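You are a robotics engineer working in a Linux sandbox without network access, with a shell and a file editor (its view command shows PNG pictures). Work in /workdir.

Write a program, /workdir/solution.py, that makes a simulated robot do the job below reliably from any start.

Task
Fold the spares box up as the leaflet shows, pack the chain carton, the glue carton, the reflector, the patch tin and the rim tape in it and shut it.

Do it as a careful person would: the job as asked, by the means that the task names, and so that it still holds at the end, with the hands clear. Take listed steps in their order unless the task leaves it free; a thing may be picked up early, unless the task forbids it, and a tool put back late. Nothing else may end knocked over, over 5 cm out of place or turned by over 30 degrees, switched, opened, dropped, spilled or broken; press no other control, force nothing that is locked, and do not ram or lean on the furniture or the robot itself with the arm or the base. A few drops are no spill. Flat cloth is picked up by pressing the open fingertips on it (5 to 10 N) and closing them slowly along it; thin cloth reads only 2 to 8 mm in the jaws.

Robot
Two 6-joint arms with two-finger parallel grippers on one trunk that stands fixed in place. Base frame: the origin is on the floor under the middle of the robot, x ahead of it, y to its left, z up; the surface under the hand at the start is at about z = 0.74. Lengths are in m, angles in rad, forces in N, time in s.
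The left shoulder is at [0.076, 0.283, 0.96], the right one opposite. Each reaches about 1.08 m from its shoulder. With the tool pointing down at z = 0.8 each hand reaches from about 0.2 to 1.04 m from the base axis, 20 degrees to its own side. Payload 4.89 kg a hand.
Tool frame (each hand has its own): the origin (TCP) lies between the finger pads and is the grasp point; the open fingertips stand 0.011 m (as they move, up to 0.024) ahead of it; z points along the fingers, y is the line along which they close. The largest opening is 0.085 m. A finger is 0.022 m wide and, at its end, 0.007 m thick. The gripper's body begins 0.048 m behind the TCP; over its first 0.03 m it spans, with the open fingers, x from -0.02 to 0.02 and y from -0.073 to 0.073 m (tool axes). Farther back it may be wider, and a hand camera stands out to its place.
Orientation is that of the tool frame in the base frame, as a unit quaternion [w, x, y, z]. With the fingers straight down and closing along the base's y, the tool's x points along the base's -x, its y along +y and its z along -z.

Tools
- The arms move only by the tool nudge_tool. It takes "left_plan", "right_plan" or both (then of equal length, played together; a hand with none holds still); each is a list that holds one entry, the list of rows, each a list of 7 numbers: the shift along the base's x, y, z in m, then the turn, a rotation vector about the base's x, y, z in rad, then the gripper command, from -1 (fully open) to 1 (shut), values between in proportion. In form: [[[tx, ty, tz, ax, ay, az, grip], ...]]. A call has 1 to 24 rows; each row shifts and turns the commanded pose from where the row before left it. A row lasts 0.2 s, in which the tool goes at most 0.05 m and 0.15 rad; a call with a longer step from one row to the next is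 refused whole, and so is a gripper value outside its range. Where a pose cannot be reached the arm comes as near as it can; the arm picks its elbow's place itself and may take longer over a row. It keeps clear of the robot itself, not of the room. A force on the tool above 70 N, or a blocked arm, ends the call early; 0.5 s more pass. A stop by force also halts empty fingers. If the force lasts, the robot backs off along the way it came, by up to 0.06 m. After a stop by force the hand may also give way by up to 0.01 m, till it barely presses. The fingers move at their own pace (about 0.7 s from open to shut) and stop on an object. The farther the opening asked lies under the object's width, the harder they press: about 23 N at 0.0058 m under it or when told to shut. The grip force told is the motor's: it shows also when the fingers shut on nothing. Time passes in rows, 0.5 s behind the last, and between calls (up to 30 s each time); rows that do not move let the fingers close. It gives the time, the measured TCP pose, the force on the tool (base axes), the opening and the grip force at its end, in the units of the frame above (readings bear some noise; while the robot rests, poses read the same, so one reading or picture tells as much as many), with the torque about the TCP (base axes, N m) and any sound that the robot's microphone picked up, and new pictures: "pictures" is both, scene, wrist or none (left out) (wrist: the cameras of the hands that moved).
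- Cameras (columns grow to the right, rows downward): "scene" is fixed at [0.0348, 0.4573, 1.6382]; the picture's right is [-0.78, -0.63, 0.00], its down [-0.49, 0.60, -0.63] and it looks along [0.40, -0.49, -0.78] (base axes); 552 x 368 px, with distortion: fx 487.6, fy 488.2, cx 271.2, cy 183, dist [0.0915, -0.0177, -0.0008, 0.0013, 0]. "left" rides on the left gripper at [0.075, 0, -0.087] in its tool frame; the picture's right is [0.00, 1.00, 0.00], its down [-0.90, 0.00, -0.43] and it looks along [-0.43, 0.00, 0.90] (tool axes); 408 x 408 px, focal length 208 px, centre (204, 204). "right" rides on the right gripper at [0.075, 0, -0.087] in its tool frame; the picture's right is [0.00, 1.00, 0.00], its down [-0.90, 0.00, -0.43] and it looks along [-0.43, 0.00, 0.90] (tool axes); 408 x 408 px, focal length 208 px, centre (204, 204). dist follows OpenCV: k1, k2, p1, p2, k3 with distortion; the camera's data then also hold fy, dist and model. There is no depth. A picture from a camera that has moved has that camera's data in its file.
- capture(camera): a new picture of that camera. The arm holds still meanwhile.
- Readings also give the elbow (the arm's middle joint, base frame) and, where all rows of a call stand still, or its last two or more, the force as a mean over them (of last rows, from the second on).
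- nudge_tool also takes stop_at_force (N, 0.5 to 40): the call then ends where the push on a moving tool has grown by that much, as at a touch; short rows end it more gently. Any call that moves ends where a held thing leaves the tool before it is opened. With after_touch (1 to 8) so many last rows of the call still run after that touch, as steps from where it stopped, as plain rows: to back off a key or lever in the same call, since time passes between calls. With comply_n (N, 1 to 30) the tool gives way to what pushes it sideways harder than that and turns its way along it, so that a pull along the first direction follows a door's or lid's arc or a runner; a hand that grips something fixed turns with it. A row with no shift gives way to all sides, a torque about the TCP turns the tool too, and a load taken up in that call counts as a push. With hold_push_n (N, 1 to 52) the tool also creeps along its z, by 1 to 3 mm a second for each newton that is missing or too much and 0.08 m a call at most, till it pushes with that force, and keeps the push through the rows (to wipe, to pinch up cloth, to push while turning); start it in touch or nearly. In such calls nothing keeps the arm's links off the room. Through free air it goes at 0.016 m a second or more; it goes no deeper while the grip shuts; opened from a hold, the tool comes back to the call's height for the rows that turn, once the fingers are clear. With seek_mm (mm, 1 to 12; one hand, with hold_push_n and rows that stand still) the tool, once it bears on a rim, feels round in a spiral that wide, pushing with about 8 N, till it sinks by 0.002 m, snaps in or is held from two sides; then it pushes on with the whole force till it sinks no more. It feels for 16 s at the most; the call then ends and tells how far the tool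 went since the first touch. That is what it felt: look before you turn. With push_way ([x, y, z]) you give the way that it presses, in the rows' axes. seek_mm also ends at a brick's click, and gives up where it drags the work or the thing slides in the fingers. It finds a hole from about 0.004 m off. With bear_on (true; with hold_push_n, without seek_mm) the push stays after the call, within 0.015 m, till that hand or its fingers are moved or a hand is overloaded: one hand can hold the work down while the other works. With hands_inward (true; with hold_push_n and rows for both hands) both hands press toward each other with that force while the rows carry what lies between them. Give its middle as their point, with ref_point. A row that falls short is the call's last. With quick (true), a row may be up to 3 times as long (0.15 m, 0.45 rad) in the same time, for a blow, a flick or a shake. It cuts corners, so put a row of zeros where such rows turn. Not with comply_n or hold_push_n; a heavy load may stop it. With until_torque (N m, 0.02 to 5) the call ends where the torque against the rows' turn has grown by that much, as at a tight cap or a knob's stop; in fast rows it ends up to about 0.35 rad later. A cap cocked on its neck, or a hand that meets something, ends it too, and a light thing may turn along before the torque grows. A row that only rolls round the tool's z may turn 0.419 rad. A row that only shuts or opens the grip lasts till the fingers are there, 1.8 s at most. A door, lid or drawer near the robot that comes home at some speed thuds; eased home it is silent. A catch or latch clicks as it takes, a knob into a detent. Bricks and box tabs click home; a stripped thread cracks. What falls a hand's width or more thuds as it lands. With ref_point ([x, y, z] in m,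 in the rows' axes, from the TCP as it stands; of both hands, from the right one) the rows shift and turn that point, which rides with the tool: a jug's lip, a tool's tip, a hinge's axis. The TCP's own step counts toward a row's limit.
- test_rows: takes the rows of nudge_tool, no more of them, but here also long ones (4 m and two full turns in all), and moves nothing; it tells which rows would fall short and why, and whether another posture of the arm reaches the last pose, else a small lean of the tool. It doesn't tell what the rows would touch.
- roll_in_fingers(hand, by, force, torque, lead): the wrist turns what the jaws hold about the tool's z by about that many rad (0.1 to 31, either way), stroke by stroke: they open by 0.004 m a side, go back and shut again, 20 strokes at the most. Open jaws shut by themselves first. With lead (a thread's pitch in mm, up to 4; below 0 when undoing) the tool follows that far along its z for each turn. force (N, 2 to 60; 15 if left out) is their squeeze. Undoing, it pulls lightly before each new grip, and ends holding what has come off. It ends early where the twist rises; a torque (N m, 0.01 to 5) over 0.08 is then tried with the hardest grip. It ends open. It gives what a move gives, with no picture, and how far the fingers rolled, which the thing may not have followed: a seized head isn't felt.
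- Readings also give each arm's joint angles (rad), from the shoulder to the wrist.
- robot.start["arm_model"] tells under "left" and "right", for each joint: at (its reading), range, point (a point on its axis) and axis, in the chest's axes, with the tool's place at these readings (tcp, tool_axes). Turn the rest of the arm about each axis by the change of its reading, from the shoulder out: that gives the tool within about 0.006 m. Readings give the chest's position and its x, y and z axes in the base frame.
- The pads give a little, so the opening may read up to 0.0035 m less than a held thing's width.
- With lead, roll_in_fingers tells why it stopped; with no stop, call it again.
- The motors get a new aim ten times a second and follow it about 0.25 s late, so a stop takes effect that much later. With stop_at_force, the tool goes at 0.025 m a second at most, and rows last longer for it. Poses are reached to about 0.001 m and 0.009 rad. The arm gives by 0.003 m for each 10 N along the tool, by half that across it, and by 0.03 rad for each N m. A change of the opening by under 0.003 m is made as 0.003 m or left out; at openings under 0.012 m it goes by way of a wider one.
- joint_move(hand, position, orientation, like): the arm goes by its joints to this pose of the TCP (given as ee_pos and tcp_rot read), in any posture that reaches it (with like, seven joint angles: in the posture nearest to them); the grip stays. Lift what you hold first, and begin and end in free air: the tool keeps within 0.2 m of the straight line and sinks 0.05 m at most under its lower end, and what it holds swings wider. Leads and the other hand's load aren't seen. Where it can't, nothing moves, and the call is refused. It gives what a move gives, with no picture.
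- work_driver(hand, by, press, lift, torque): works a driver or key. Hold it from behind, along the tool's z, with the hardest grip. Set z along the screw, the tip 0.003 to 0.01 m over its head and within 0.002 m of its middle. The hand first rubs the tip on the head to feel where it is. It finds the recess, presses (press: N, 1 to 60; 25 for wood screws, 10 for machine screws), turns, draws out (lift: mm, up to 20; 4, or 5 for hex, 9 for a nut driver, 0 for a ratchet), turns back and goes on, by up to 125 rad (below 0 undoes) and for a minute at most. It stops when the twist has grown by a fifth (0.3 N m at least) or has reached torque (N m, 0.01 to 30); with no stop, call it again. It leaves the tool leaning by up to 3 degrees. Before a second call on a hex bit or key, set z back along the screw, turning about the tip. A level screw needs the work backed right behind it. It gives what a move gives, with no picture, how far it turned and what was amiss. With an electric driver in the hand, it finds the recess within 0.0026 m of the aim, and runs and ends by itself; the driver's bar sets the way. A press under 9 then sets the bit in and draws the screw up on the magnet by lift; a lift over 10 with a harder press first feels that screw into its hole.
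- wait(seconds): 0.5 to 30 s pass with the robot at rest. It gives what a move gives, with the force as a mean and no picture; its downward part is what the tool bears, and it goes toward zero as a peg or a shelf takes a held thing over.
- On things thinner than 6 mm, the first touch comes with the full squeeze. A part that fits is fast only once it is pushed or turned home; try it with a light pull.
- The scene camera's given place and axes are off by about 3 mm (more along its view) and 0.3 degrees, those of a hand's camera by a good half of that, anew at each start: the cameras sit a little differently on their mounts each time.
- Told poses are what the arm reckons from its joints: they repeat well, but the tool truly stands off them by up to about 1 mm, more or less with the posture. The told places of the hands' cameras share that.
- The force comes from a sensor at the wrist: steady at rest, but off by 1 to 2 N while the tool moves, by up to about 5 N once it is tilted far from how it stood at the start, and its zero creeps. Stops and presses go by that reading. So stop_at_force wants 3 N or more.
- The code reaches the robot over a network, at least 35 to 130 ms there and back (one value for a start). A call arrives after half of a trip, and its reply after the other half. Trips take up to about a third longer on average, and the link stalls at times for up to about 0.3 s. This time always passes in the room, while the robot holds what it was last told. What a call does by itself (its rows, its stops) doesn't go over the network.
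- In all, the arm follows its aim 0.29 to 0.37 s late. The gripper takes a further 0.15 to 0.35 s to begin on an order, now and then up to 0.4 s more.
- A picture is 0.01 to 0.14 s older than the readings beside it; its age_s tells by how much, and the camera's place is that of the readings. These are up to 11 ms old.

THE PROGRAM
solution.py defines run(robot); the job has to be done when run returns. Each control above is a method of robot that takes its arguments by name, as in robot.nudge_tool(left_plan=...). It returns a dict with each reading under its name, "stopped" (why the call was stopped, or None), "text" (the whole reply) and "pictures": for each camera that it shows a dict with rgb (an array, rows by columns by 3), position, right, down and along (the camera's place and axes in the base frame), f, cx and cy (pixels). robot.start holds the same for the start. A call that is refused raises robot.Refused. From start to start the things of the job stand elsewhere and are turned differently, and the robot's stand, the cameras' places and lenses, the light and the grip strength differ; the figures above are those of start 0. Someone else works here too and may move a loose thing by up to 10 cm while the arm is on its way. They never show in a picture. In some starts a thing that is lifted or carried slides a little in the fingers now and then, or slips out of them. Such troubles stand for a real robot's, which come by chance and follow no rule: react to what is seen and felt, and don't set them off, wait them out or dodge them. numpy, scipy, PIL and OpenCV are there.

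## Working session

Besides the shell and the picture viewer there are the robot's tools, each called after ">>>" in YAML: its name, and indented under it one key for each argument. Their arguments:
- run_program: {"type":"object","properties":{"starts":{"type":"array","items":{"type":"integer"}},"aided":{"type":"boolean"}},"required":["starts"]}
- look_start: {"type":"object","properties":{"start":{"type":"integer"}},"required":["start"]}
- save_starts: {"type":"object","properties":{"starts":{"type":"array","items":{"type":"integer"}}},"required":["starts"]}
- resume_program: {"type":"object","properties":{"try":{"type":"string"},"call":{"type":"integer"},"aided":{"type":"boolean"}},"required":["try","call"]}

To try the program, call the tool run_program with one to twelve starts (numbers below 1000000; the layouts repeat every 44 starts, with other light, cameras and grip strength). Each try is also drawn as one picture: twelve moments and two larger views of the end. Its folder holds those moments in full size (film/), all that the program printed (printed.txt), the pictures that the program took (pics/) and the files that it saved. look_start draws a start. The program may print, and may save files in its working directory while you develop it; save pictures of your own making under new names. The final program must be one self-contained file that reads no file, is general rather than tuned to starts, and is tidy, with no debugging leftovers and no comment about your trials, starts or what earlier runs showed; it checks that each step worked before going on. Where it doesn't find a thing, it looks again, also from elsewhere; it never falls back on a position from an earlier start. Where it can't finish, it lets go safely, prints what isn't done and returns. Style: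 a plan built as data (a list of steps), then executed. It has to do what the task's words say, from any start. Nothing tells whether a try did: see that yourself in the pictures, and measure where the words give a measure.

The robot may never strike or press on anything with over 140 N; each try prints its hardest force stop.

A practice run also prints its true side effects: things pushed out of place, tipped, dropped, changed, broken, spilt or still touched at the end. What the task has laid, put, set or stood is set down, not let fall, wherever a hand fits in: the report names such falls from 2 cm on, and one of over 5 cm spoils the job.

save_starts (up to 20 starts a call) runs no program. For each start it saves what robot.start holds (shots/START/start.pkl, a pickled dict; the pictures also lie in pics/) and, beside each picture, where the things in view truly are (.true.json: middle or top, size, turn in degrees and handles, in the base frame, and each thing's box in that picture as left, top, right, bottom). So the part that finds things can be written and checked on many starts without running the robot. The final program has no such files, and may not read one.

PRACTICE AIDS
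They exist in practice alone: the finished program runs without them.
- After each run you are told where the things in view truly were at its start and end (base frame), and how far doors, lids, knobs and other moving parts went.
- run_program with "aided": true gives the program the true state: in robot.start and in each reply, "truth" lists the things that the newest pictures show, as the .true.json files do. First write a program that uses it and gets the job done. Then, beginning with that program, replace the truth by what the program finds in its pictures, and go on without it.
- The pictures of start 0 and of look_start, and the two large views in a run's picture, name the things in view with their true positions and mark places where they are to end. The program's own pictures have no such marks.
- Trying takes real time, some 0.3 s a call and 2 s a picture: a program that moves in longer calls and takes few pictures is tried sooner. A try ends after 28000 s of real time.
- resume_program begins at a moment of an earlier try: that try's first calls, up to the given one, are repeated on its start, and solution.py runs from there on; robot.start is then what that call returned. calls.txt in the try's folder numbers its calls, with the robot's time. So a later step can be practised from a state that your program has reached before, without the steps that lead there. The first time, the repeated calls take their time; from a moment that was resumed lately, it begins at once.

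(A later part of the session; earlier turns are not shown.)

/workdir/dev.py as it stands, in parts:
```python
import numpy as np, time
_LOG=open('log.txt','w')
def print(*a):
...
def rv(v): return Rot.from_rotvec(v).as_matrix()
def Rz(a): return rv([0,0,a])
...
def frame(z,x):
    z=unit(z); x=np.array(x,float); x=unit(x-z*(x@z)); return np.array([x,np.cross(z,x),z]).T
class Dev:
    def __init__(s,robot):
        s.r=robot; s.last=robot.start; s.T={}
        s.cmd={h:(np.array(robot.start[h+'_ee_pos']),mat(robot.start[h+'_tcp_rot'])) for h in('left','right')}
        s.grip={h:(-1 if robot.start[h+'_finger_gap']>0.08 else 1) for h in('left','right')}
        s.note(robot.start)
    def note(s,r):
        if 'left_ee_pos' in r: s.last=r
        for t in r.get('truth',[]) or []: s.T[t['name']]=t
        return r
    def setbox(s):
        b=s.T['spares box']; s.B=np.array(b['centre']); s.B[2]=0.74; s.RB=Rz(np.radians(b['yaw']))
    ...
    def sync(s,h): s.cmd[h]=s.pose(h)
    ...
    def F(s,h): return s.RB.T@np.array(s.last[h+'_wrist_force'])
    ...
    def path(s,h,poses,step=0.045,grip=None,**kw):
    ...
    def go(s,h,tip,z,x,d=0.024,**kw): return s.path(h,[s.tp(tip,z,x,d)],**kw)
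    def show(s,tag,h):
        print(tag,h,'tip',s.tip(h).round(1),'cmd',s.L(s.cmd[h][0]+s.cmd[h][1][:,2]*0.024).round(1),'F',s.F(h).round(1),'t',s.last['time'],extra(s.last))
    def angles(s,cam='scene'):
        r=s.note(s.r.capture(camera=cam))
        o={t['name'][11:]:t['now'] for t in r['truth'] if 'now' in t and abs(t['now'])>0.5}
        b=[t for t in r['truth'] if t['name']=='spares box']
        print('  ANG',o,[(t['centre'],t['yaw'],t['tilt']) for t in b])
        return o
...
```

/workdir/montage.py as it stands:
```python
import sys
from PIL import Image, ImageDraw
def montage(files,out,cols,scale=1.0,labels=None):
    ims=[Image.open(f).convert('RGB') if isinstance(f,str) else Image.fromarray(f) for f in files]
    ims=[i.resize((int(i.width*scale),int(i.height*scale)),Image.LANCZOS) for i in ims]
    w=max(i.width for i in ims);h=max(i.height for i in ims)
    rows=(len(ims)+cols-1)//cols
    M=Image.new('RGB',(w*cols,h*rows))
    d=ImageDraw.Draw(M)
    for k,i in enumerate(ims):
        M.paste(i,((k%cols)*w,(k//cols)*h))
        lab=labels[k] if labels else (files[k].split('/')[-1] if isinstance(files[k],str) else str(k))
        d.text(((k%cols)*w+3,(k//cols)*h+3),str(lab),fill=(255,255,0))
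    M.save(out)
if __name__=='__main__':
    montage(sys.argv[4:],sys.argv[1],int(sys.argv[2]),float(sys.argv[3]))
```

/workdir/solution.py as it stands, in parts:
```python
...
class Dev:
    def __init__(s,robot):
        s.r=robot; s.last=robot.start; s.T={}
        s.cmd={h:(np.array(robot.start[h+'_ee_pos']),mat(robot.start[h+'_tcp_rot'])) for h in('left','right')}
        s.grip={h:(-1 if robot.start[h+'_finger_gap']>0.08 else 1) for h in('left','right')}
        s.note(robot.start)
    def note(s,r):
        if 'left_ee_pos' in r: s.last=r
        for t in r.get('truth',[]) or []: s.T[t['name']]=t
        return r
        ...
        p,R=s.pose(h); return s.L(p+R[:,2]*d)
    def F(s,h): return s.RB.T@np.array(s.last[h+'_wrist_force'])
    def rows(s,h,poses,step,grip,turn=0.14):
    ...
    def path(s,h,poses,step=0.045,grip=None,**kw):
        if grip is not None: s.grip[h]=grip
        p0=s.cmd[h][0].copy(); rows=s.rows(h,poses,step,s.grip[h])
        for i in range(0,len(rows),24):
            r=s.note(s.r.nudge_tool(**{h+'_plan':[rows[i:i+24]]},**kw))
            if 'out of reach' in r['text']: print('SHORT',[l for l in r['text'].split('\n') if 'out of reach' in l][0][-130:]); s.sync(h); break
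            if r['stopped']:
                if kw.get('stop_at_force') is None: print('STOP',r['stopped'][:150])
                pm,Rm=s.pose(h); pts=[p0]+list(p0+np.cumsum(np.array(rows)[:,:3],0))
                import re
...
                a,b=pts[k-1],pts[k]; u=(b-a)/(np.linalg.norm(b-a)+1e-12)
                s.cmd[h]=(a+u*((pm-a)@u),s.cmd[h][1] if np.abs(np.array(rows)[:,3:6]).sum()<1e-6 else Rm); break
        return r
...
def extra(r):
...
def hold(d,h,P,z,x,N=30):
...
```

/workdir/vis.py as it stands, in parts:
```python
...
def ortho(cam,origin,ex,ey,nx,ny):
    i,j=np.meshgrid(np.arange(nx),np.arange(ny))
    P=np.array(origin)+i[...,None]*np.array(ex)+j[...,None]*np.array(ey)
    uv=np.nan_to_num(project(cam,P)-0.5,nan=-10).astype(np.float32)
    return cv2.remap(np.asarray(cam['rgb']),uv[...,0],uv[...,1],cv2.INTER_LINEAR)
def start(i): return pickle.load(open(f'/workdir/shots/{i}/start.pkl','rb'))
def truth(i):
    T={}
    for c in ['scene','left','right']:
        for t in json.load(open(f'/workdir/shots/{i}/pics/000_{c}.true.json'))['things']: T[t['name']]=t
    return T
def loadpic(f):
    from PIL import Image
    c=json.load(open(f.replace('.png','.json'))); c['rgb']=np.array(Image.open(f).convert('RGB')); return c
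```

```bash
cd /workdir; R=$(ls -d runs/* | tail -1); cat $R/log.txt
```

```text
drag right tip [44.2 71.   3.1] cmd [ 0.  70.   3.8] F [-6.   1.4 10.6] t 9.7 []
  ANG {} [([0.465, -0.084, 0.741], -176.0, 0)]
{'name': 'spares box', 'centre': [0.465, -0.084, 0.741], 'size': [0.203, 0.183, 0.003], 'yaw': -176.0, 'tilt': 0, 'foot_top_z': [0.74, 0.743]}
bear right tip [-40.3  20.2   2.4] cmd [-40.   20.    4.1] F [11.   4.  38.7] t 17.5 []
f0 [ 1.7049 -1.4224  0.2   ]
tip [152.5  -0.2 -17.8] F [16.2 -0.5 -0.9] ang [0.4] []
tip [152.5  -0.3 -14.3] F [ 9.5 -1.3 -1.4] ang [4.1] []
tip [152.4  -0.3 -10.7] F [ 5.7  1.1 -2.5] ang [8.3] []
tip [151.5  -0.   -6.1] F [ 2.   2.  -4.1] ang [13.2] []
tip [151.9  -0.1  -1.8] F [ 1.9 -0.5 -5.1] ang [16.5] []
tip [151.8   0.3   2.9] F [ 3.7  0.7 -3.9] ang [18.8] []
tip [151.6   0.    7.8] F [ 3.4  1.3 -3.9] ang [21.0] []
tip [151.4   0.6  12.1] F [-0.5 -0.1 -0.4] ang [7.3] []
released F [-0.6  0.8 -0.6]
  ANG {'right side': 7.3} [([0.47, -0.084, 0.741], -176.0, 0)]
tip [149.6   0.6  16.2] F [-0.9  0.1 -0.5] ang [7.3] []
tip [147.6   0.2  20.6] F [-0.4  0.5 -0.2] ang [7.3] []
released F [-0.4  0.1  0.1]
  ANG {'right side': 7.3} [([0.47, -0.084, 0.741], -176.0, 0)]
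tip [143.8  -0.5  28.5] F [-0.1  0.5 -0.2] ang [9.9] []
tip [137.9   0.1  35.6] F [-0.8  0.2  0.4] ang [9.9] []
released F [-0.4  0.   0.3]
  ANG {'right side': 9.9} [([0.47, -0.084, 0.741], -176.0, 0)]
tip [127.2   0.8  32.4] F [ 3.   0.7 -1.7] ang [62.0] []
tip [121.4   0.8  35.8] F [ 2.9  0.8 -2.6] ang [68.7] []
released F [-0.7  0.8 -0.3]
  ANG {'right side': 35.3} [([0.47, -0.084, 0.741], -176.0, 0)]
tip [118.8   1.3  45.8] F [14.1 -4.4 18.1] ang [57.5] []
tip [111.7   1.1  49.3] F [13.4 -5.3 23.1] ang [66.0] []
released F [-0.5  0.2 -0.3]
  ANG {'right side': 32.8} [([0.471, -0.084, 0.741], -176.0, 0)]
tip [104.    1.8  49.4] F [12.3 -6.9 24.6] ang [66.1] []
tip [97.3  1.5 51.8] F [10.7 -6.5 31.4] ang [74.3] []
released F [-1.2  0.5 -0.3]
  ANG {'right side': 31.1} [([0.471, -0.084, 0.741], -176.0, 0)]
tip [89.3  0.6 35.2] F [ 3.4 -0.9  1.1] ang [107.1] []
tip [82.6  0.5 32.9] F [ 3.  -0.9  1.3] ang [117.4] []
released F [-0.5  0.8 -0.3]
  ANG {'right side': 63.7} [([0.471, -0.084, 0.741], -176.0, 0)]
  ANG {'right side': 63.7} [([0.471, -0.084, 0.741], -176.0, 0)]
  ANG {'right side': 63.7} [([0.471, -0.084, 0.741], -176.0, 0)]
```

```bash
cd /workdir
python3 - <<'E'
from vis import *
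from montage import *
from scipy.spatial.transform import Rotation as Rot
import glob
fs=sorted(glob.glob('runs/007_start13/pics/*right.png'))[-3:]
Q=[[0.0,-0.078,0.997,0.001],[-0.001,0.649,0.76,-0.001],[-0.001,0.649,0.761,-0.001]]
ims=[]
for f,q,ax in zip(fs,Q,[0,1,1]):
    c=loadpic(f); R=Rot.from_quat(q[1:]+q[:1]).as_matrix(); p=np.array([0.4424,-0.186,0.9648])
    s=0.0004
    im=ortho(c,p-0.11*R[:,ax]-0.15*R[:,2],R[:,ax]*s,R[:,2]*s,550,450)
    im=np.clip((im/255.)**0.55*255,0,255).astype(np.uint8)
    for k in range(-100,101,20):
        x=int((k+110)/0.4); cv2.line(im,(x,0),(x,450),(255,255,0) if k==0 else (0,160,255),1); cv2.putText(im,str(k),(x+1,445),0,0.35,(255,255,255))
    for k in range(-140,30,20):
        y=int((k+150)/0.4); cv2.line(im,(0,y),(550,y),(255,255,0) if k==0 else (0,160,255),1); cv2.putText(im,str(k),(2,y-2),0,0.35,(255,255,255))
    ims.append(im)
montage(ims,'tmp/m.png',3,1)
E
```

```text
(no output)
```

View /workdir/tmp/m.png

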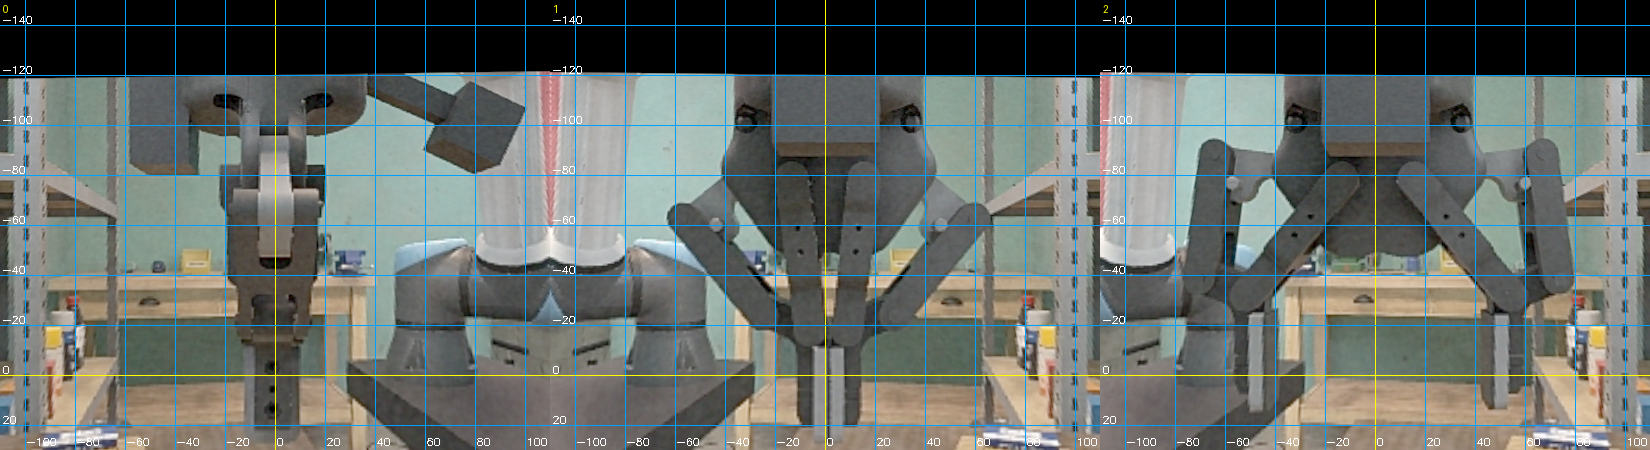

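```bash
cd /workdir
cat > kin.py <<'E'
import numpy as np
from scipy.spatial.transform import Rotation as Rot
def _rot(a,t):
    K=np.array([[0,-a[2],a[1]],[a[2],0,-a[0]],[-a[1],a[0],0]])
    return np.eye(3)+np.sin(t)*K+(1-np.cos(t))*K@K
def line(a,b,r,n):
    a,b=np.array(a,float),np.array(b,float)
    return [[*(a+(b-a)*t),r] for t in np.linspace(0,1,n)]
def hand_spheres(gap):
    g=gap/2; s=[]
    tip=0.0237-0.011*(gap/0.085)**2
    for e in(-1,1):
        for x in(-0.005,0.005): s+=line([x,e*(g+0.005),tip-0.006],[x,e*(g+0.006),tip-0.034],0.0065,4)
        s+=line([0,e*(g+0.017),tip-0.048],[0,e*(0.052+g*0.25),-0.068-g*0.3],0.018,4)
    s+=line([0,0,-0.085],[0,0,-0.142],0.043,3)
    s+=[[0.08,0,-0.1,0.028],[0.05,0,-0.115,0.015]]+line([-0.042,0,-0.095],[-0.042,0,-0.13],0.024,2)
    return np.array(s)
class Arm:
    J=[0,1,3,4,5,6]
    def __init__(s,start,hand):
        m=start['arm_model'][hand]; c=np.array(start['chest position'])
        s.q0=np.array(m['at'])[s.J]; s.lim=np.array(m['range'])[s.J]
        s.pt=np.array(m['point'])[s.J]+c; s.ax=np.array(m['axis'])[s.J]; s.ax/=np.linalg.norm(s.ax,axis=1)[:,None]
        s.p0=np.array(m['tcp'])+c; u,_,v=np.linalg.svd(np.array(m['tool_axes']).T); s.R0=u@v
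        p=s.pt; n=p[0]-p[1]; n/=np.linalg.norm(n); lat=lambda a,b:a+n*((b-a)@n)
        z=np.array([0,0,1.])
        s.links=[line(p[0]-z*0.15,p[0],0.065,3)+line(p[0],p[1],0.065,3),
                 line(p[1],lat(p[2],p[1]),0.058,8),
                 line(lat(p[2],p[1]),p[2],0.06,3)+line(p[2],p[3],0.043,9),
                 line(p[3]+n*0.02,p[4],0.043,4),
                 line(p[4]-(p[5]-p[4])*0.2,p[4]+(s.p0-p[4])@s.ax[4]*s.ax[4],0.043,4)]
        w=p[4]+(s.p0-p[4])@s.ax[4]*s.ax[4]
        s.links[4]+=line(w+(w-p[5])*0.2,p[5],0.043,4)
        s.links=[np.array(l) for l in s.links]
    def chain(s,q):
        R=np.eye(3); t=np.zeros(3); out=[]
        for i in range(6):
            Q=_rot(s.ax[i],q[i]-s.q0[i]); t=t+R@(s.pt[i]-Q@s.pt[i]); R=R@Q; out.append((R,t))
        return out
    def fk(s,q):
        R,t=s.chain(q)[-1]; return R@s.p0+t,R@s.R0
    def ik(s,p,R,q,it=40):
        q=np.array(q,float)
        for _ in range(it):
            ch=s.chain(q); pe=ch[-1][0]@s.p0+ch[-1][1]; Re=ch[-1][0]@s.R0
            e=np.r_[p-pe,0.3*Rot.from_matrix(R@Re.T).as_rotvec()]
            if np.linalg.norm(e)<2e-4: return q
            J=np.zeros((6,6))
            for i,(Ri,ti) in enumerate(ch):
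                a=Ri@s.ax[i]; J[:3,i]=np.cross(a,pe-Ri@s.pt[i]-ti); J[3:,i]=0.3*a
            dq=np.linalg.solve(J.T@J+1e-4*np.eye(6),J.T@e); m=np.abs(dq).max()
            q=np.clip(q+dq*min(1,0.4/m),s.lim[:,0],s.lim[:,1])
        return None
    def spheres(s,q,gap=0.0):
        ch=s.chain(q); out=[]
        for (R,t),l in zip(ch,s.links): out.append(np.c_[l[:,:3]@R.T+t,l[:,3]])
        p,R=ch[-1][0]@s.p0+ch[-1][1],ch[-1][0]@s.R0; h=hand_spheres(gap)
        out.append(np.c_[h[:,:3]@R.T+p,h[:,3]])
        return out
def clear(a,b):
    a=np.vstack(a); b=np.vstack(b)
    return (np.linalg.norm(a[:,None,:3]-b[None,:,:3],axis=2)-a[:,None,3]-b[None,:,3]).min()
E
python3 - <<'E'
from kin import *; from vis import *
exec(open('dev.py').read().split('class Dev')[0].replace('def print','def _p').replace("open('log.txt','w')","None"))
S=start(13); A={h:Arm(S,h) for h in('left','right')}
print(A['left'].fk(A['left'].q0), A['left'].pt)
B=np.array([0.438,-0.156,0.74]); RB=Rz(np.radians(-171))
def tp(tip,z,x):
    R=RB@frame(z,x); return B+RB@np.array(tip)/1000-R[:,2]*0.024,R
def cl(l,r):
    ql=A['left'].ik(*tp(*l),A['left'].q0); qr=A['right'].ik(*tp(*r),A['right'].q0)
    a=A['left'].spheres(ql); b=A['right'].spheres(qr)
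    M=np.array([[clear([x],[y]) for y in b] for x in a]); i=np.unravel_index(M.argmin(),M.shape)
    print(round(M.min(),4),i,ql.round(2),qr.round(2))
# observed limits
cl(([107.3,0,25],[0,0,-1],[1,0,0]),([-50,0,5.4],[0,-0.3,-1],[0,1,0]))
cl(([90.1,0,34.8],[0,0,-1],[1,0,0]),([-20,0,5.4],[0.2,-0.3,-1],[0,1,0]))
cl(([75.8,0,34.8],[0,0,-1],[1,0,0]),([-20,0,7],[0.3,-0.4,-1],[0,1,0]))
E
```

```text
(array([0.5435, 0.3254, 1.011 ]), array([[-1.    ,  0.0003,  0.0003],
       [ 0.0003,  1.    , -0.0001],
       [-0.0003, -0.0001, -1.    ]])) [[0.0598 0.42   0.96  ]
 [0.0712 0.2825 0.96  ]
 [0.0655 0.4134 1.385 ]
 [0.4333 0.4438 1.253 ]
 [0.4438 0.3172 1.253 ]
 [0.5435 0.3255 1.153 ]]
0.0028 (np.int64(4), np.int64(4)) [0.93 0.64 1.69 2.33 1.57 1.09] [ 0.14  0.43  2.22  2.64  1.28 -1.59]
0.0057 (np.int64(4), np.int64(4)) [0.91 0.63 1.67 2.3  1.57 1.07] [ 0.14  0.43  2.15  2.38  1.29 -1.59]
0.024 (np.int64(5), np.int64(5)) [0.89 0.64 1.65 2.3  1.57 1.05] [ 0.1   0.46  2.1   2.24  1.22 -1.63]
```

```bash
cd /workdir; cat > plan_dev.py <<'E'
from kin import *; from vis import *
exec(open('dev.py').read().split('class Dev')[0].replace('def print','def _p').replace("open('log.txt','w')","None"))
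class P:
    def __init__(s,i,B=None,yaw=None):
        S=start(i); s.A={h:Arm(S,h) for h in('left','right')}; t=truth(i)['spares box']
        s.B=np.array((B or t['centre'][:2])+[0.74]); s.RB=Rz(np.radians(t['yaw'] if yaw is None else yaw))
    def tp(s,tip,z,x):
        R=s.RB@frame(z,x); return s.B+s.RB@np.array(tip)/1000-R[:,2]*0.024,R
    def q(s,h,c):
        A=s.A[h]; p,R=s.tp(*c[:3]); p0,R0=A.fk(A.q0); q=A.q0
        w=Rot.from_matrix(R@R0.T).as_rotvec()
        for t in (0.33,0.66,1):
            q=A.ik(p0+(p-p0)*t,rv(w*t)@R0,q)
            if q is None: return None
        return q
    def cl(s,l,r):
        ql=s.q('left',l); qr=s.q('right',r)
        if ql is None or qr is None: return -999 if ql is None else -888
        return int(1000*clear(s.A['left'].spheres(ql,l[3] if len(l)>3 else 0),s.A['right'].spheres(qr,r[3] if len(r)>3 else 0)))
E
python3 - <<'E'
from plan_dev import *
for i in [31,13,2,11,4,37]:
    p=P(i); o=[]
    for lean in [0.4,0.7,1.0]:
        for xr in ([0,-1,0],[1,0,0]):
            o.append([p.cl(([sg*55,-10,10],[0,0,-1],[1,0,0]),([-sg*10,55,5],[0,-lean,-1],xr)) for sg in(1,-1)])
    print(i,o)
E
```

```text
31 [[-6, -13], [17, 12], [23, 18], [33, 33], [45, 42], [41, 41]]
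13 [[-6, -13], [17, 12], [23, 18], [33, 33], [45, 42], [41, 41]]
2 [[-6, -13], [17, 12], [23, 18], [33, 33], [45, 42], [41, 41]]
11 [[-6, -13], [17, 12], [23, 18], [33, 33], [45, 42], [41, 41]]
4 [[-6, -13], [17, 12], [23, 18], [33, 33], [45, 42], [41, 41]]
37 [[-6, -13], [17, 12], [23, 18], [33, 33], [45, 42], [41, 41]]
```

```bash
cd /workdir; python3 - <<'E'
s=open('dev.py').read().split('def hold(')[0]
s+='''
def hold(d,h,P,z,x,N=35,side=(0,0)):
    d.sync(h); d.go(h,[P[0],P[1],100],z,x,grip=1); d.sync(h)
    d.go(h,[P[0],P[1],16],z,x)
    d.go(h,[P[0],P[1],-5],z,x,step=0.002,stop_at_force=5)
    d.note(d.r.wait(seconds=0.5)); f0=d.F(h)
    d.note(d.r.nudge_tool(**{h+'_plan':[[[0,0,0,0,0,0,1]]*5]},hold_push_n=N,bear_on=True,push_way=[0,0,-1])); d.show('bear',h); d.sync(h)
    e=(d.F(h)-f0)[:2]+np.array(side); v=d.RB@np.r_[e/3200,0]
    d.note(d.r.nudge_tool(**{h+'_plan':[[[*v,0,0,0,1]]+[[0,0,0,0,0,0,1]]*3]},hold_push_n=N,bear_on=True,push_way=[0,0,-1])); d.show('bear',h); d.sync(h)
def ang(d,cam,*names):
    r=d.note(d.r.capture(camera=cam)); o={t['name'][11:]:t['now'] for t in r['truth'] if 'now' in t}
    if any(n not in o for n in names):
        for c in ('left','right','scene'):
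            if c!=cam and any(n not in o for n in names):
                r=d.note(d.r.capture(camera=c)); o.update({t['name'][11:]:t['now'] for t in r['truth'] if 'now' in t})
    return [o.get(n) for n in names]
def flift(d,h,H,out,L,pre=4.5,upto=40,zt=(0,0,-1),cam=-1):
    """H hinge point xy, out: outward unit xy, L flap length"""
    o=np.r_[out,0.]; xt=o*cam
    P=lambda r,z:np.r_[H,0]+o*(r+11)+[0,0,z]
    d.sync(h); d.go(h,P(L+6,90),zt,xt,grip=1); d.sync(h); d.go(h,P(L+5,5),zt,xt); d.sync(h)
    r=d.go(h,P(L+5,-1.5),zt,xt,step=0.001,stop_at_force=3); z=d.tip(h)[2]+(0.4 if r['stopped'] else 0); d.show('floor',h); d.sync(h)
    f0=d.F(h)
    d.go(h,P(L-pre,z),zt,xt,step=0.002); d.show('edge',h); e=(d.tip(h)-np.r_[H,0])@o-11
    A=lambda a,r:P(e-L+r*np.cos(np.radians(a)),z+r*np.sin(np.radians(a)))
    d.path(h,[d.tp(A(a,L-pre),zt,xt) for a in np.linspace(0,upto,20)]); d.show('arc',h)
    d.go(h,A(upto,L+8),zt,xt,step=0.003)
    return e-L
'''
open('dev.py','w').write(s)
E
cat > exp.py <<'E'
def run(robot):
    d=Dev(robot); d.setbox()
    dn=[0,0,-1]; h='left'
    for sg,name in [(1,'right side'),(-1,'left side')]:
        hold(d,'right',[0,45],[0,-0.8,-1],[0,-1,0],35,side=(sg*5,0))
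        e=flift(d,h,[sg*101.4,-10],[sg,0],53.5); print('off',e,ang(d,h,name), d.T['spares box']['centre'],d.T['spares box']['yaw']); d.show('holder','right')
        xt=[-sg,0,0]
        def C(a,r):
            t=np.radians(a); return [sg*(101.4+e+r*np.cos(t)+1.5*np.sin(t)+11),-10,1.5+r*np.sin(t)-1.5*np.cos(t)]
        def P(x,z): return [sg*(x+e+11),-10,z]
        d.go(h,P(160,20),dn,xt); d.go(h,P(158,3),dn,xt)
        d.path(h,[d.tp(p,dn,xt) for p in [P(150,4),P(148,12),P(143,20),P(135,27),P(125,32),P(103,35)]],step=0.005); d.show('90',h); print(ang(d,h,name))
        if sg==1:
            for w in (0.5,0.5,30):
                robot.wait(seconds=w)
                d.go(h,P(150,35),dn,xt,step=0.01); print('rel',w,ang(d,h,name)); d.go(h,P(103,35),dn,xt,step=0.01); print('at',ang(d,h,name))
        for top in ([150,160,170,180] if sg==1 else [178]):
            d.path(h,[d.tp(C(a,40),dn,xt) for a in np.linspace(95,top,12)]); d.show('top%d'%top,h); print('at',ang(d,h,name))
            d.path(h,[d.tp(C(a,40),dn,xt) for a in np.linspace(top,75,10)]); print('rel',ang(d,h,name))
        d.go(h,C(75,100),dn,xt); print(d.T['spares box']['centre'],d.T['spares box']['yaw'])
        d.go(h,[0,-150,150],dn,[0,1,0])
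        d.go('right',[0,45,100],[0,-0.8,-1],[0,-1,0])
    d.go('right',[0,145,200],[0,-0.8,-1],[0,-1,0]); d.angles()
E
cat dev.py exp.py > solution.py
```

```text
(no output)
```

>>> run_program:
  starts: [31]
  aided: true

```text
start 31: the program ran to its end; ended at 227 s after 92 calls; force stops 0; side effects: none; picture: runs/015_start31/film.png
truly, at the start (base frame, m): spares box middle [0.499, -0.082, 0.741], turned -175.0 degrees; chain carton middle [0.712, 0.32, 0.76], turned -58.0 degrees; spares box inside top [0.499, -0.084, 0.743], turned -175.0 degrees; glue carton middle [0.652, 0.283, 0.759], turned -65.0 degrees; reflector middle [0.574, 0.293, 0.758], turned -56.0 degrees; patch tin middle [0.6, 0.208, 0.758], turned -51.0 degrees; rim tape middle [0.511, 0.245, 0.757], turned -61.0 degrees; spares box left side middle [0.627, -0.072, 0.741], turned to 0.0 degrees (shut 90.0, open 0.0); spares board middle [0.613, 0.266, 0.744], turned -61.0 degrees; spares box back wall middle [0.509, -0.2, 0.741], turned to -0.0 degrees (shut 90.0, open 0.0); spares box left back ear middle [0.636, -0.189, 0.741], turned to 0.0 degrees (shut 90.0, open 0.0); spares box front wall middle [0.49, 0.036, 0.741], turned to -0.0 degrees (shut 90.0, open 0.0); spares box left front ear middle [0.618, 0.045, 0.741], turned to -0.0 degrees (shut 90.0, open 0.0); box leaflet middle [0.825, -0.149, 0.873], turned -84.0 degrees; spares box wall top middle [0.487, 0.066, 0.741], turned to -0.0 degrees (shut 90.0, open 0.0); spares box right side middle [0.372, -0.092, 0.741], turned to 0.0 degrees (shut 90.0, open 0.0)
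truly, at the end (base frame, m): spares box middle [0.5, -0.083, 0.741], turned -176.0 degrees; chain carton middle [0.712, 0.32, 0.76], turned -58.0 degrees; spares box inside top [0.5, -0.085, 0.743], turned -176.0 degrees; glue carton middle [0.652, 0.283, 0.759], turned -65.0 degrees; reflector middle [0.574, 0.293, 0.758], turned -56.0 degrees; patch tin middle [0.6, 0.208, 0.758], turned -51.0 degrees; rim tape middle [0.511, 0.245, 0.757], turned -61.0 degrees; spares box right back ear middle [0.39, -0.203, 0.768], turned to -39.1 degrees (shut 90.0, open 0.0); spares box right side middle [0.4, -0.091, 0.768], turned to 91.3 degrees (shut 90.0, open 0.0); spares box right front ear middle [0.372, 0.018, 0.768], turned to -39.2 degrees (shut 90.0, open 0.0); spares box right lid wing middle [0.401, -0.326, 0.742], turned to -0.0 degrees (shut 90.0, open 0.0); spares box back wall middle [0.509, -0.201, 0.742], turned to 0.0 degrees (shut 90.0, open 0.0); spares box lid middle [0.518, -0.313, 0.742], turned to -0.1 degrees (shut 90.0, open 0.0); spares box left back ear middle [0.637, -0.19, 0.742], turned to 0.3 degrees (shut 90.0, open 0.0); spares box left lid wing middle [0.636, -0.308, 0.742], turned to -0.0 degrees (shut 90.0, open 0.0); spares box lid flap middle [0.527, -0.422, 0.741], turned to 0.0 degrees (shut 90.0, open 0.0)
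truly, parts that move: spares box left side turns from 90 (shut) to 0 (open) degrees: 0 at the start, 0 to 0.2 on the way, 0.2 at the end; spares box back wall turns from 90 (shut) to 0 (open) degrees: -0 at the start, -0 to 0.2 on the way, 0 at the end; spares box left back ear turns from 90 (shut) to 0 (open) degrees: 0 at the start, 0 to 0.3 on the way, 0.3 at the end; spares box front wall turns from 90 (shut) to 0 (open) degrees: -0 at the start, -0 to -0 on the way, 0 at the end; spares box left front ear turns from 90 (shut) to 0 (open) degrees: -0 at the start, -0 to -0 on the way, -0 at the end; spares box wall top turns from 90 (shut) to 0 (open) degrees: -0 at the start, -0 to -0 on the way, -0 at the end; spares box right side turns from 90 (shut) to 0 (open) degrees: 0 at the start, 0 to 161.7 on the way, 91.3 at the end; spares box right back ear turns from 90 (shut) to 0 (open) degrees: 0 at the start, -78.9 to 0.1 on the way, -39.1 at the end
```

```bash
cd /workdir; R=$(ls -d runs/* | tail -1); cat $R/log.txt
```

```text
bear right tip [-0.  44.7  9. ] cmd [-0.  45.   9.4] F [ 8.  -0.4 36.1] t 9.1 []
bear right tip [ 0.1 44.7  8.9] cmd [-0.  44.7  9. ] F [-2.5  0.  36.6] t 10.6 []
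floor left tip [170.3  -8.8  -1.9] cmd [170.9 -10.   -1.5] F [-0.7  0.2  0.5] t 19.3 []
edge left tip [164.5 -10.3  -1.5] cmd [161.4 -10.   -1.9] F [8.5 3.9 0.4] t 21.0 []
arc left tip [154.1 -10.9  30.6] cmd [148.6 -10.   29.6] F [13.3  0.9  4.2] t 25.8 []
off -1.383735532148421 [13.6] [0.5, -0.082, 0.741] -176.0
holder right tip [-0.2 44.7  8.9] cmd [ 0.1 44.7  8.9] F [-2.9  0.1 36.3] t 27.5 []
90 left tip [113.7 -10.4  35.9] cmd [112.6 -10.   35. ] F [3.7 0.8 1.3] t 33.8 []
[88.8]
rel 0.5 [45.9]
at [89.7]
rel 0.5 [48.9]
at [89.6]
rel 30 [51.9]
at [89.8]
top150 left tip [ 79.4 -10.6  26.3] cmd [ 77.1 -10.   22.8] F [ 8.8 -3.8 10.1] t 81.3 []
at [142.8]
rel [79.4]
top160 left tip [ 77.  -10.1  23.4] cmd [ 73.9 -10.   16.6] F [12.7 -2.6 15.9] t 87.6 []
at [148.9]
rel [81.5]
top170 left tip [ 73.  -10.2  16.4] cmd [ 71.9 -10.    9.9] F [ 7.7 -2.5 16. ] t 93.9 []
at [159.8]
rel [87.3]
top180 left tip [ 72.4 -10.   14.5] cmd [ 71. -10.   3.] F [13.5 -5.5 27.4] t 100.1 []
at [161.7]
rel [91.4]
[0.5, -0.082, 0.741] -176.0
SHORT  reach, approached as far as the arm can: row 6 (row 6: joint 6 at its end (1 is at the shoulder); short by 0.016 m and 0.122 rad)
bear right tip [-0.6 45.   8.9] cmd [-0.  45.   9.6] F [ 6.1 -1.4 33.4] t 114.7 []
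bear right tip [-0.6 45.   8.9] cmd [-0.6 45.   8.9] F [ 4.6  0.4 35.6] t 116.2 []
SHORT f reach, approached as far as the arm can: row 1 (row 1: joint 6 at its end (1 is at the shoulder); short by 0.014 m and 0.14 rad)
SHORT f reach, approached as far as the arm can: row 1 (row 1: joint 6 at its end (1 is at the shoulder); short by 0.015 m and 0.14 rad)
floor left tip [54.8 60.4 56.9] cmd [-170.9  -10.    -1.5] F [ 0.4 -0.7 -0.5] t 184.9 []
edge left tip [54.8 60.4 56.9] cmd [-161.4  -10.    56.9] F [ 0.3 -1.1 -0.8] t 212.5 []
SHORT hand out of reach, approached as far as the arm can: row 4 (row 4: the arm would meet the other arm; short by 0.039 m and 0.0 rad)
arc left tip [192.8  60.1  56.2] cmd [192.8  60.1  56.2] F [ 0.5 -0.5 -0.8] t 215.0 ['left hand out of reach, approached as far as the arm can: row 4 (row 4: the arm would meet the other arm; short by 0.039 m and 0.0 rad)']
SHORT  reach, approached as far as the arm can: row 6 (row 6: joint 6 at its end (1 is at the shoulder); short by 0.003 m and 0.035 rad)
off -220.72307173020795 [0.2] [0.5, -0.083, 0.741] -176.0
holder right tip [-1.6 45.   9. ] cmd [-0.6 45.   8.9] F [ 1.3  0.7 34.9] t 217.0 ['left hand out of reach, approached as far as the arm can: row 6 (row 6: joint 6 at its end (1 is at the shoulder); short by 0.003 m and 0.035 rad)']
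SHORT f reach, approached as far as the arm can: row 1 (row 1: joint 6 at its end (1 is at the shoulder); short by 0.011 m and 0.14 rad)
SHORT f reach, approached as far as the arm can: row 1 (row 1: joint 6 at its end (1 is at the shoulder); short by 0.011 m and 0.14 rad)
SHORT f reach, approached as far as the arm can: row 1 (row 1: joint 6 at its end (1 is at the shoulder); short by 0.005 m and 0.07 rad)
90 left tip [182.8  55.1  59.7] cmd [182.8  55.1  59.7] F [ 0.3 -0.6 -0.8] t 220.1 ['left hand out of reach, approached as far as the arm can: row 1 (row 1: joint 6 at its end (1 is at the shoulder); short by 0.005 m and 0.07 rad)']
[0.2]
SHORT f reach, approached as far as the arm can: row 1 (row 1: joint 6 at its end (1 is at the shoulder); short by 0.008 m and 0.14 rad)
top178 left tip [184.  56.  59.] cmd [184.  56.  59.] F [ 0.5 -0.7 -0.7] t 221.2 ['left hand out of reach, approached as far as the arm can: row 1 (row 1: joint 6 at its end (1 is at the shoulder); short by 0.008 m and 0.14 rad)']
at [0.2]
SHORT f reach, approached as far as the arm can: row 1 (row 1: joint 6 at its end (1 is at the shoulder); short by 0.007 m and 0.14 rad)
rel [0.2]
SHORT of reach, approached as far as the arm can: row 1 (row 1: joint 6 at its end (1 is at the shoulder); short by 0.01 m and 0.14 rad)
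[0.5, -0.083, 0.741] -176.0
SHORT f reach, approached as far as the arm can: row 1 (row 1: joint 6 at its end (1 is at the shoulder); short by 0.04 m and 0.087 rad)
  ANG {'right back ear': -39.1, 'right side': 91.3, 'right front ear': -39.2} [([0.5, -0.083, 0.741], -176.0, 0)]
```

```bash
cd /workdir
cat > dev2.py <<'E'
import re
_LOG=open('log.txt','w')
def print(*a):
    _LOG.write(' '.join(str(x) for x in a)+'\n'); _LOG.flush()
np.set_printoptions(precision=4,suppress=True,linewidth=200)
def quat(R):
    q=Rot.from_matrix(R).as_quat(); return [float(q[3]),float(q[0]),float(q[1]),float(q[2])]
def mat(q): return Rot.from_quat([q[1],q[2],q[3],q[0]]).as_matrix()
def rv(v): return Rot.from_rotvec(v).as_matrix()
def Rz(a): return rv([0,0,a])
def unit(v): v=np.array(v,float); return v/np.linalg.norm(v)
def frame(z,x):
    z=unit(z); x=np.array(x,float); x=unit(x-z*(x@z)); return np.array([x,np.cross(z,x),z]).T
def cs(a): return np.cos(np.radians(a)),np.sin(np.radians(a))
def tiplen(gap): return np.interp(gap,[0,0.009,0.021,0.042,0.064,0.085],[0.0237,0.0246,0.0250,0.0234,0.0193,0.0128])
OTHER={'left':'right','right':'left'}
PIV={'left side':(-101.4,0),'right side':(101.4,0),'back wall':(0,91.5),'front wall':(0,-91.5)}
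DN=[0,0,-1]
class Short(Exception): pass
class Dev:
    def __init__(s,robot,model=None):
        s.r=robot; s.last=robot.start; s.T={}; s.A={h:Arm(robot.start if 'arm_model' in robot.start else MODEL,h) for h in OTHER}
        s.cmd={}; s.gap={h:round(robot.start[h+'_finger_gap'],3) for h in OTHER}
        for h in OTHER: s.sync(h)
        s.note(robot.start)
    def note(s,r):
        if 'left_ee_pos' in r: s.last=r
        for t in r.get('truth',[]) or []: s.T[t['name'].replace('spares box ','')]=t
        return r
    def setbox(s,cams=('scene',)):
        s.T={}
        for c in cams: s.note(s.r.capture(camera=c))
        b=s.T['spares box']; c=np.array(b['centre'][:2]); yaw=np.radians(b['yaw'])
        pv=dict(PIV)
        if all(abs(s.T.get(n,{'now':0})['now'])<3 for n in('back wall','lid')): pv.update({'lid':(0,144.7),'lid flap':(0,317.9),'left lid wing':(-96.8,231.4),'right lid wing':(96.8,231.4)})
        a=[(0,0)]+[pv[n] for n in pv if n in s.T]; w=[c]+[s.T[n]['pivot'][:2] for n in pv if n in s.T]
        a=np.array(a)/1000; w=np.array(w); a0=a-a.mean(0); w0=w-w.mean(0); z=((w0@[1,1j])*np.conj(a0@[1,1j])).sum()+0.003*np.exp(1j*yaw)
        s.RB=Rz(np.angle(z)); s.B=np.r_[w.mean(0)-s.RB[:2,:2]@a.mean(0),0.74]
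        print('BOX',s.B[:2].round(4),round(np.degrees(np.angle(z)),1),'tilt',b['tilt'],s.now())
    def now(s): return {''.join(w[0] for w in n.split()):t['now'] for n,t in s.T.items() if 'now' in t and abs(t['now'])>1}
    def angs(s,*cams):
        s.T={}
        for c in cams: s.note(s.r.capture(camera=c))
        b=s.T.get('spares box'); print('   ANG',s.now(),(s.L(b['centre']).round(0)[:2],b['yaw'],b['tilt']) if b else '')
    def W(s,p): return s.B+s.RB@(np.array(p,float)/1000)
    def L(s,p): return s.RB.T@(np.array(p,float)-s.B)*1000
    def pose(s,h): return np.array(s.last[h+'_ee_pos']),mat(s.last[h+'_tcp_rot'])
    def q(s,h): return np.array(s.last[h+'_joint angles'])[Arm.J]
    def sync(s,h): s.cmd[h]=s.pose(h)
    def tip(s,h):
        p,R=s.pose(h); return s.L(p+R[:,2]*tiplen(s.gap[h]))
    def F(s,h): return s.RB.T@np.array(s.last[h+'_wrist_force'])
    def g(s,h): return float(np.clip(1-2*s.gap[h]/0.085,-1,1))
    def rows(s,h,poses,step,turn=0.14):
        p,R=s.cmd[h]; out=[]
        for q,Q in poses:
            w=Rot.from_matrix(Q@R.T).as_rotvec(); d=q-p
            n=max(1,int(np.ceil(max(np.linalg.norm(d)/step,np.linalg.norm(w)/turn)-1e-9)))
            out+=[[*map(float,d/n),*map(float,w/n),s.g(h)]]*n; p,R=q,Q
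        s.cmd[h]=(p,R); return out
    def path(s,h,poses,step=0.04,gap=None,**kw):
        if gap is not None: s.gap[h]=gap
        p0=s.cmd[h][0].copy(); rows=s.rows(h,poses,step)
        for i in range(0,len(rows),24):
            r=s.note(s.r.nudge_tool(**{h+'_plan':[rows[i:i+24]]},**kw))
            if 'out of reach' in r['text']: print('SHORT',extra(r)); raise Short()
            if r['stopped']:
                if kw.get('stop_at_force') is None: print('STOP',r['stopped'][:150])
                pm,Rm=s.pose(h); pts=[p0]+list(p0+np.cumsum(np.array(rows)[:,:3],0))
                m=re.search(r'row (\d+)',r['stopped']); k=min(i+int(m.group(1)),len(rows)) if m else len(rows)
                a,b=pts[k-1],pts[k]; u=(b-a)/(np.linalg.norm(b-a)+1e-12)
                s.cmd[h]=(a+u*((pm-a)@u),s.cmd[h][1] if np.abs(np.array(rows)[:,3:6]).sum()<1e-6 else Rm); break
        return r
    def tp(s,h,tip,z,x):
        R=s.RB@frame(z,x); return s.W(tip)-R[:,2]*tiplen(s.gap[h]),R
    def go(s,h,tip,z,x,gap=None,**kw):
        if gap is not None: s.gap[h]=gap
        return s.path(h,[s.tp(h,tip,z,x)],**kw)
    def stroke(s,h,tips,z,x,**kw): return s.path(h,[s.tp(h,t,z,x) for t in tips],**kw)
    def solve(s,h,p,R):
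        A=s.A[h]; b=np.arctan2(p[1]-A.pt[0][1],p[0]-A.pt[0][0])*A.ax[0][2]
        best=None
        for r in(-2,0,2):
            q=A.ik(p,R,[b,0.4,1.8,2.2,1.57,r],60)
            if q is not None and (best is None or abs(q[5])<abs(best[5])): best=q
        return best
    def travel(s,h,tip,z,x,gap=None,via=130):
        s.sync(h); p0,R0=s.cmd[h]; t0=s.tip(h); A=s.A[h]; q0=s.q(h)
        pe,Re=s.tp(h,tip,z,x); lift=max(0,via-t0[2])/1000; drop=max(0,via-tip[2])/1000
        a=p0+[0,0,lift]; b=pe+[0,0,drop]; qa=A.ik(a,R0,q0); qb=s.solve(h,b,Re)
        if qb is None: print('no ik'); raise Short()
        n=int(max(np.abs(qb-qa).max()/0.12,np.linalg.norm(b-a)/0.04))+1
        if lift>0: s.path(h,[(a,R0)])
        s.path(h,[(a+(b-a)*t,A.fk(qa+(qb-qa)*t)[1] if t<1 else Re) for t in np.linspace(0,1,n+1)[1:]],gap=gap)
        s.sync(h)
        s.go(h,tip,z,x); s.sync(h)
    def wait(s,t=0.5): return s.note(s.r.wait(seconds=t))
    def show(s,tag,h):
        print(tag,h[0],'tip',s.tip(h).round(1),'cmd',s.L(s.cmd[h][0]+s.cmd[h][1][:,2]*tiplen(s.gap[h])).round(1),'F',s.F(h).round(1),*extra(s.last))
    def hold(d,h,P,z,x,N=35,side=(0,0),z0=0):
        d.travel(h,[P[0],P[1],z0+18],z,x,gap=0)
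        d.go(h,[P[0],P[1],z0-5],z,x,step=0.002,stop_at_force=5)
        d.wait(); d.f0=d.F(h)
        d.note(d.r.nudge_tool(**{h+'_plan':[[[0,0,0,0,0,0,1]]*5]},hold_push_n=N,bear_on=True,push_way=[0,0,-1])); d.sync(h)
        d.brace(h,side,N)
    def brace(d,h,side,N=35):
        e=(d.F(h)-d.f0)[:2]+np.array(side); v=d.RB@np.r_[e/3200,0]
        d.note(d.r.nudge_tool(**{h+'_plan':[[[*v,0,0,0,1]]+[[0,0,0,0,0,0,1]]*3]},hold_push_n=N,bear_on=True,push_way=[0,0,-1])); d.sync(h); d.show('bear',h)
    def up(d,h,dz=100):
        d.sync(h); p,R=d.cmd[h]; d.path(h,[(p+[0,0,0.004],R),(p+[0,0,0.008],R),(p+[0,0,dz/1000],R)])
    def flift(d,h,H,out,L,pre=4.5,upto=40,cam=-1,bend=0):
        o=np.r_[out,0.]; xt=o*cam; zt=DN
        P=lambda r,z:np.r_[H,0]+o*(r+11)+[0,0,z]
        d.travel(h,P(L+6,5),zt,xt,gap=0)
        r=d.go(h,P(L+6,-1.5),zt,xt,step=0.001,stop_at_force=3); z=d.tip(h)[2]+(0.4 if r['stopped'] else 0); d.sync(h)
        d.go(h,P(L-pre,z),zt,xt,step=0.002); d.show('edge',h); e=(d.tip(h)-np.r_[H,0])@o-11
        A=lambda a,r:P(e-L+r*cs(a)[0],z+r*cs(a)[1])
        d.stroke(h,[A(a,L-pre-bend*a/upto) for a in np.linspace(0,upto,20)],zt,xt); d.show('arc',h)
        d.go(h,A(upto,L+8),zt,xt,step=0.003)
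        return e-L
def extra(r):
    return [l for l in r['text'].split('\n') if not l.startswith(('left_','right_','chest','time','left joints','right joints','stopped in'))]
def run(robot):
    import traceback
    try: main(robot,Dev(robot))
    except Exception: print(traceback.format_exc()[-600:])
E
python3 -c "
from vis import *
s=start(31); open('model.py','w').write('MODEL='+repr({k:s[k] for k in ['arm_model','chest position']})+'\n')"
cat > mk.sh <<'E'
cat kin.py model.py dev2.py ${1:-exp.py} > solution.py
E
cat > lg.sh <<'E'
R=$(ls -d runs/* | tail -1); echo $R; cat $R/log.txt
E
cat > exp.py <<'E'
def main(robot,d):
    d.setbox()
    c,s=cs(25.4)
    for h,pts in [('left',[(0,-140),(-100,-120),(100,-120),(0,-20)]),('right',[(100,110),(-100,110),(-90,280),(90,280),(0,200)])]:
        for X,Y in pts:
            z=[s,0,-c]; x=[c,0,s]; R=frame(z,x); tip=np.array([X-15,Y,140])-R@[75,0,-87-12.8]
            d.travel(h,tip,z,x,via=60); robot.capture(camera=h)
        d.go(h,[0,-300 if h=='left' else 400,200],z,x)
E
sh mk.sh
```

```text
(no output)
```

>>> run_program:
  starts: [31]
  aided: true

```text
start 31: the program ran to its end; ended at 16 s after 14 calls; force stops 0; side effects: none; picture: runs/016_start31/film.png
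truly, at the start (base frame, m): spares box middle [0.499, -0.082, 0.741], turned -175.0 degrees; chain carton middle [0.712, 0.32, 0.76], turned -58.0 degrees; spares box inside top [0.499, -0.084, 0.743], turned -175.0 degrees; glue carton middle [0.652, 0.283, 0.759], turned -65.0 degrees; reflector middle [0.574, 0.293, 0.758], turned -56.0 degrees; patch tin middle [0.6, 0.208, 0.758], turned -51.0 degrees; rim tape middle [0.511, 0.245, 0.757], turned -61.0 degrees; spares box left side middle [0.627, -0.072, 0.741], turned to 0.0 degrees (shut 90.0, open 0.0); spares board middle [0.613, 0.266, 0.744], turned -61.0 degrees; spares box back wall middle [0.509, -0.2, 0.741], turned to -0.0 degrees (shut 90.0, open 0.0); spares box left back ear middle [0.636, -0.189, 0.741], turned to 0.0 degrees (shut 90.0, open 0.0); spares box front wall middle [0.49, 0.036, 0.741], turned to -0.0 degrees (shut 90.0, open 0.0); spares box left front ear middle [0.618, 0.045, 0.741], turned to -0.0 degrees (shut 90.0, open 0.0); box leaflet middle [0.825, -0.149, 0.873], turned -84.0 degrees; spares box wall top middle [0.487, 0.066, 0.741], turned to -0.0 degrees (shut 90.0, open 0.0); spares box right side middle [0.372, -0.092, 0.741], turned to 0.0 degrees (shut 90.0, open 0.0)
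truly, at the end (base frame, m): spares box middle [0.499, -0.082, 0.741], turned -175.0 degrees; chain carton middle [0.712, 0.32, 0.76], turned -58.0 degrees; spares box inside top [0.499, -0.084, 0.743], turned -175.0 degrees; glue carton middle [0.652, 0.283, 0.759], turned -65.0 degrees; reflector middle [0.574, 0.293, 0.758], turned -56.0 degrees; patch tin middle [0.6, 0.208, 0.758], turned -51.0 degrees; rim tape middle [0.511, 0.245, 0.757], turned -61.0 degrees; spares box front wall middle [0.49, 0.036, 0.741], turned to -0.0 degrees (shut 90.0, open 0.0); spares box wall top middle [0.487, 0.066, 0.741], turned to -0.0 degrees (shut 90.0, open 0.0); spares box inner wall middle [0.485, 0.095, 0.741], turned to -0.0 degrees (shut 90.0, open 0.0); spares box left side middle [0.627, -0.072, 0.741], turned to 0.0 degrees (shut 90.0, open 0.0); spares box right side middle [0.372, -0.092, 0.741], turned to 0.0 degrees (shut 90.0, open 0.0); spares box right front ear middle [0.362, 0.025, 0.741], turned to -0.0 degrees (shut 90.0, open 0.0); spares box back wall middle [0.509, -0.2, 0.741], turned to -0.0 degrees (shut 90.0, open 0.0); spares box left back ear middle [0.636, -0.189, 0.741], turned to 0.0 degrees (shut 90.0, open 0.0); spares box right back ear middle [0.381, -0.209, 0.741], turned to 0.0 degrees (shut 90.0, open 0.0)
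truly, parts that move: spares box left side turns from 90 (shut) to 0 (open) degrees: 0 at the start, 0 to 0 on the way, 0 at the end; spares box back wall turns from 90 (shut) to 0 (open) degrees: -0 at the start, -0 to -0 on the way, -0 at the end; spares box left back ear turns from 90 (shut) to 0 (open) degrees: 0 at the start, 0 to 0 on the way, 0 at the end; spares box front wall turns from 90 (shut) to 0 (open) degrees: -0 at the start, -0 to -0 on the way, -0 at the end; spares box left front ear turns from 90 (shut) to 0 (open) degrees: -0 at the start, -0 to -0 on the way, -0 at the end; spares box wall top turns from 90 (shut) to 0 (open) degrees: -0 at the start, -0 to -0 on the way, -0 at the end; spares box right side turns from 90 (shut) to 0 (open) degrees: 0 at the start, 0 to 0 on the way, 0 at the end; spares box inner wall turns from 90 (shut) to 0 (open) degrees: -0 at the start, -0 to -0 on the way, -0 at the end
```

```bash
cd /workdir; sh lg.sh; ls $(ls -d runs/* | tail -1)/pics/*.png
```

```text
runs/016_start31
BOX [ 0.4992 -0.082 ] -175.4 tilt 0 {}
SHORT ['left hand out of reach, approached as far as the arm can: row 4 (row 4: the arm would meet the other arm; short by 0.018 m and 0.0 rad)']
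^^^^^^^^^
  File "solution.py", line 196, in main
    d.travel(h,tip,z,x,via=60); robot.capture(camera=h)
    ~~~~~~~~^^^^^^^^^^^^^^^^^^
  File "solution.py", line 157, in travel
    s.path(h,[(a+(b-a)*t,A.fk(qa+(qb-qa)*t)[1] if t<1 else Re) for t in np.linspace(0,1,n+1)[1:]],gap=gap)
    ~~~~~~^^^^^^^^^^^^^^^^^^^^^^^^^^^^^^^^^^^^^^^^^^^^^^^^^^^^^^^^^^^^^^^^^^^^^^^^^^^^^^^^^^^^^^^^^^^^^^^^
  File "solution.py", line 129, in path
    if 'out of reach' in r['text']: print('SHORT',extra(r)); raise Short()
                                                             ^^^^^^^^^^^^^
<run_path>.Short

runs/016_start31/pics/000_left.png
runs/016_start31/pics/000_right.png
runs/016_start31/pics/000_scene.png
runs/016_start31/pics/001_scene.png
runs/016_start31/pics/004_left.png
runs/016_start31/pics/009_left.png
runs/016_start31/pics/014_left.png
```

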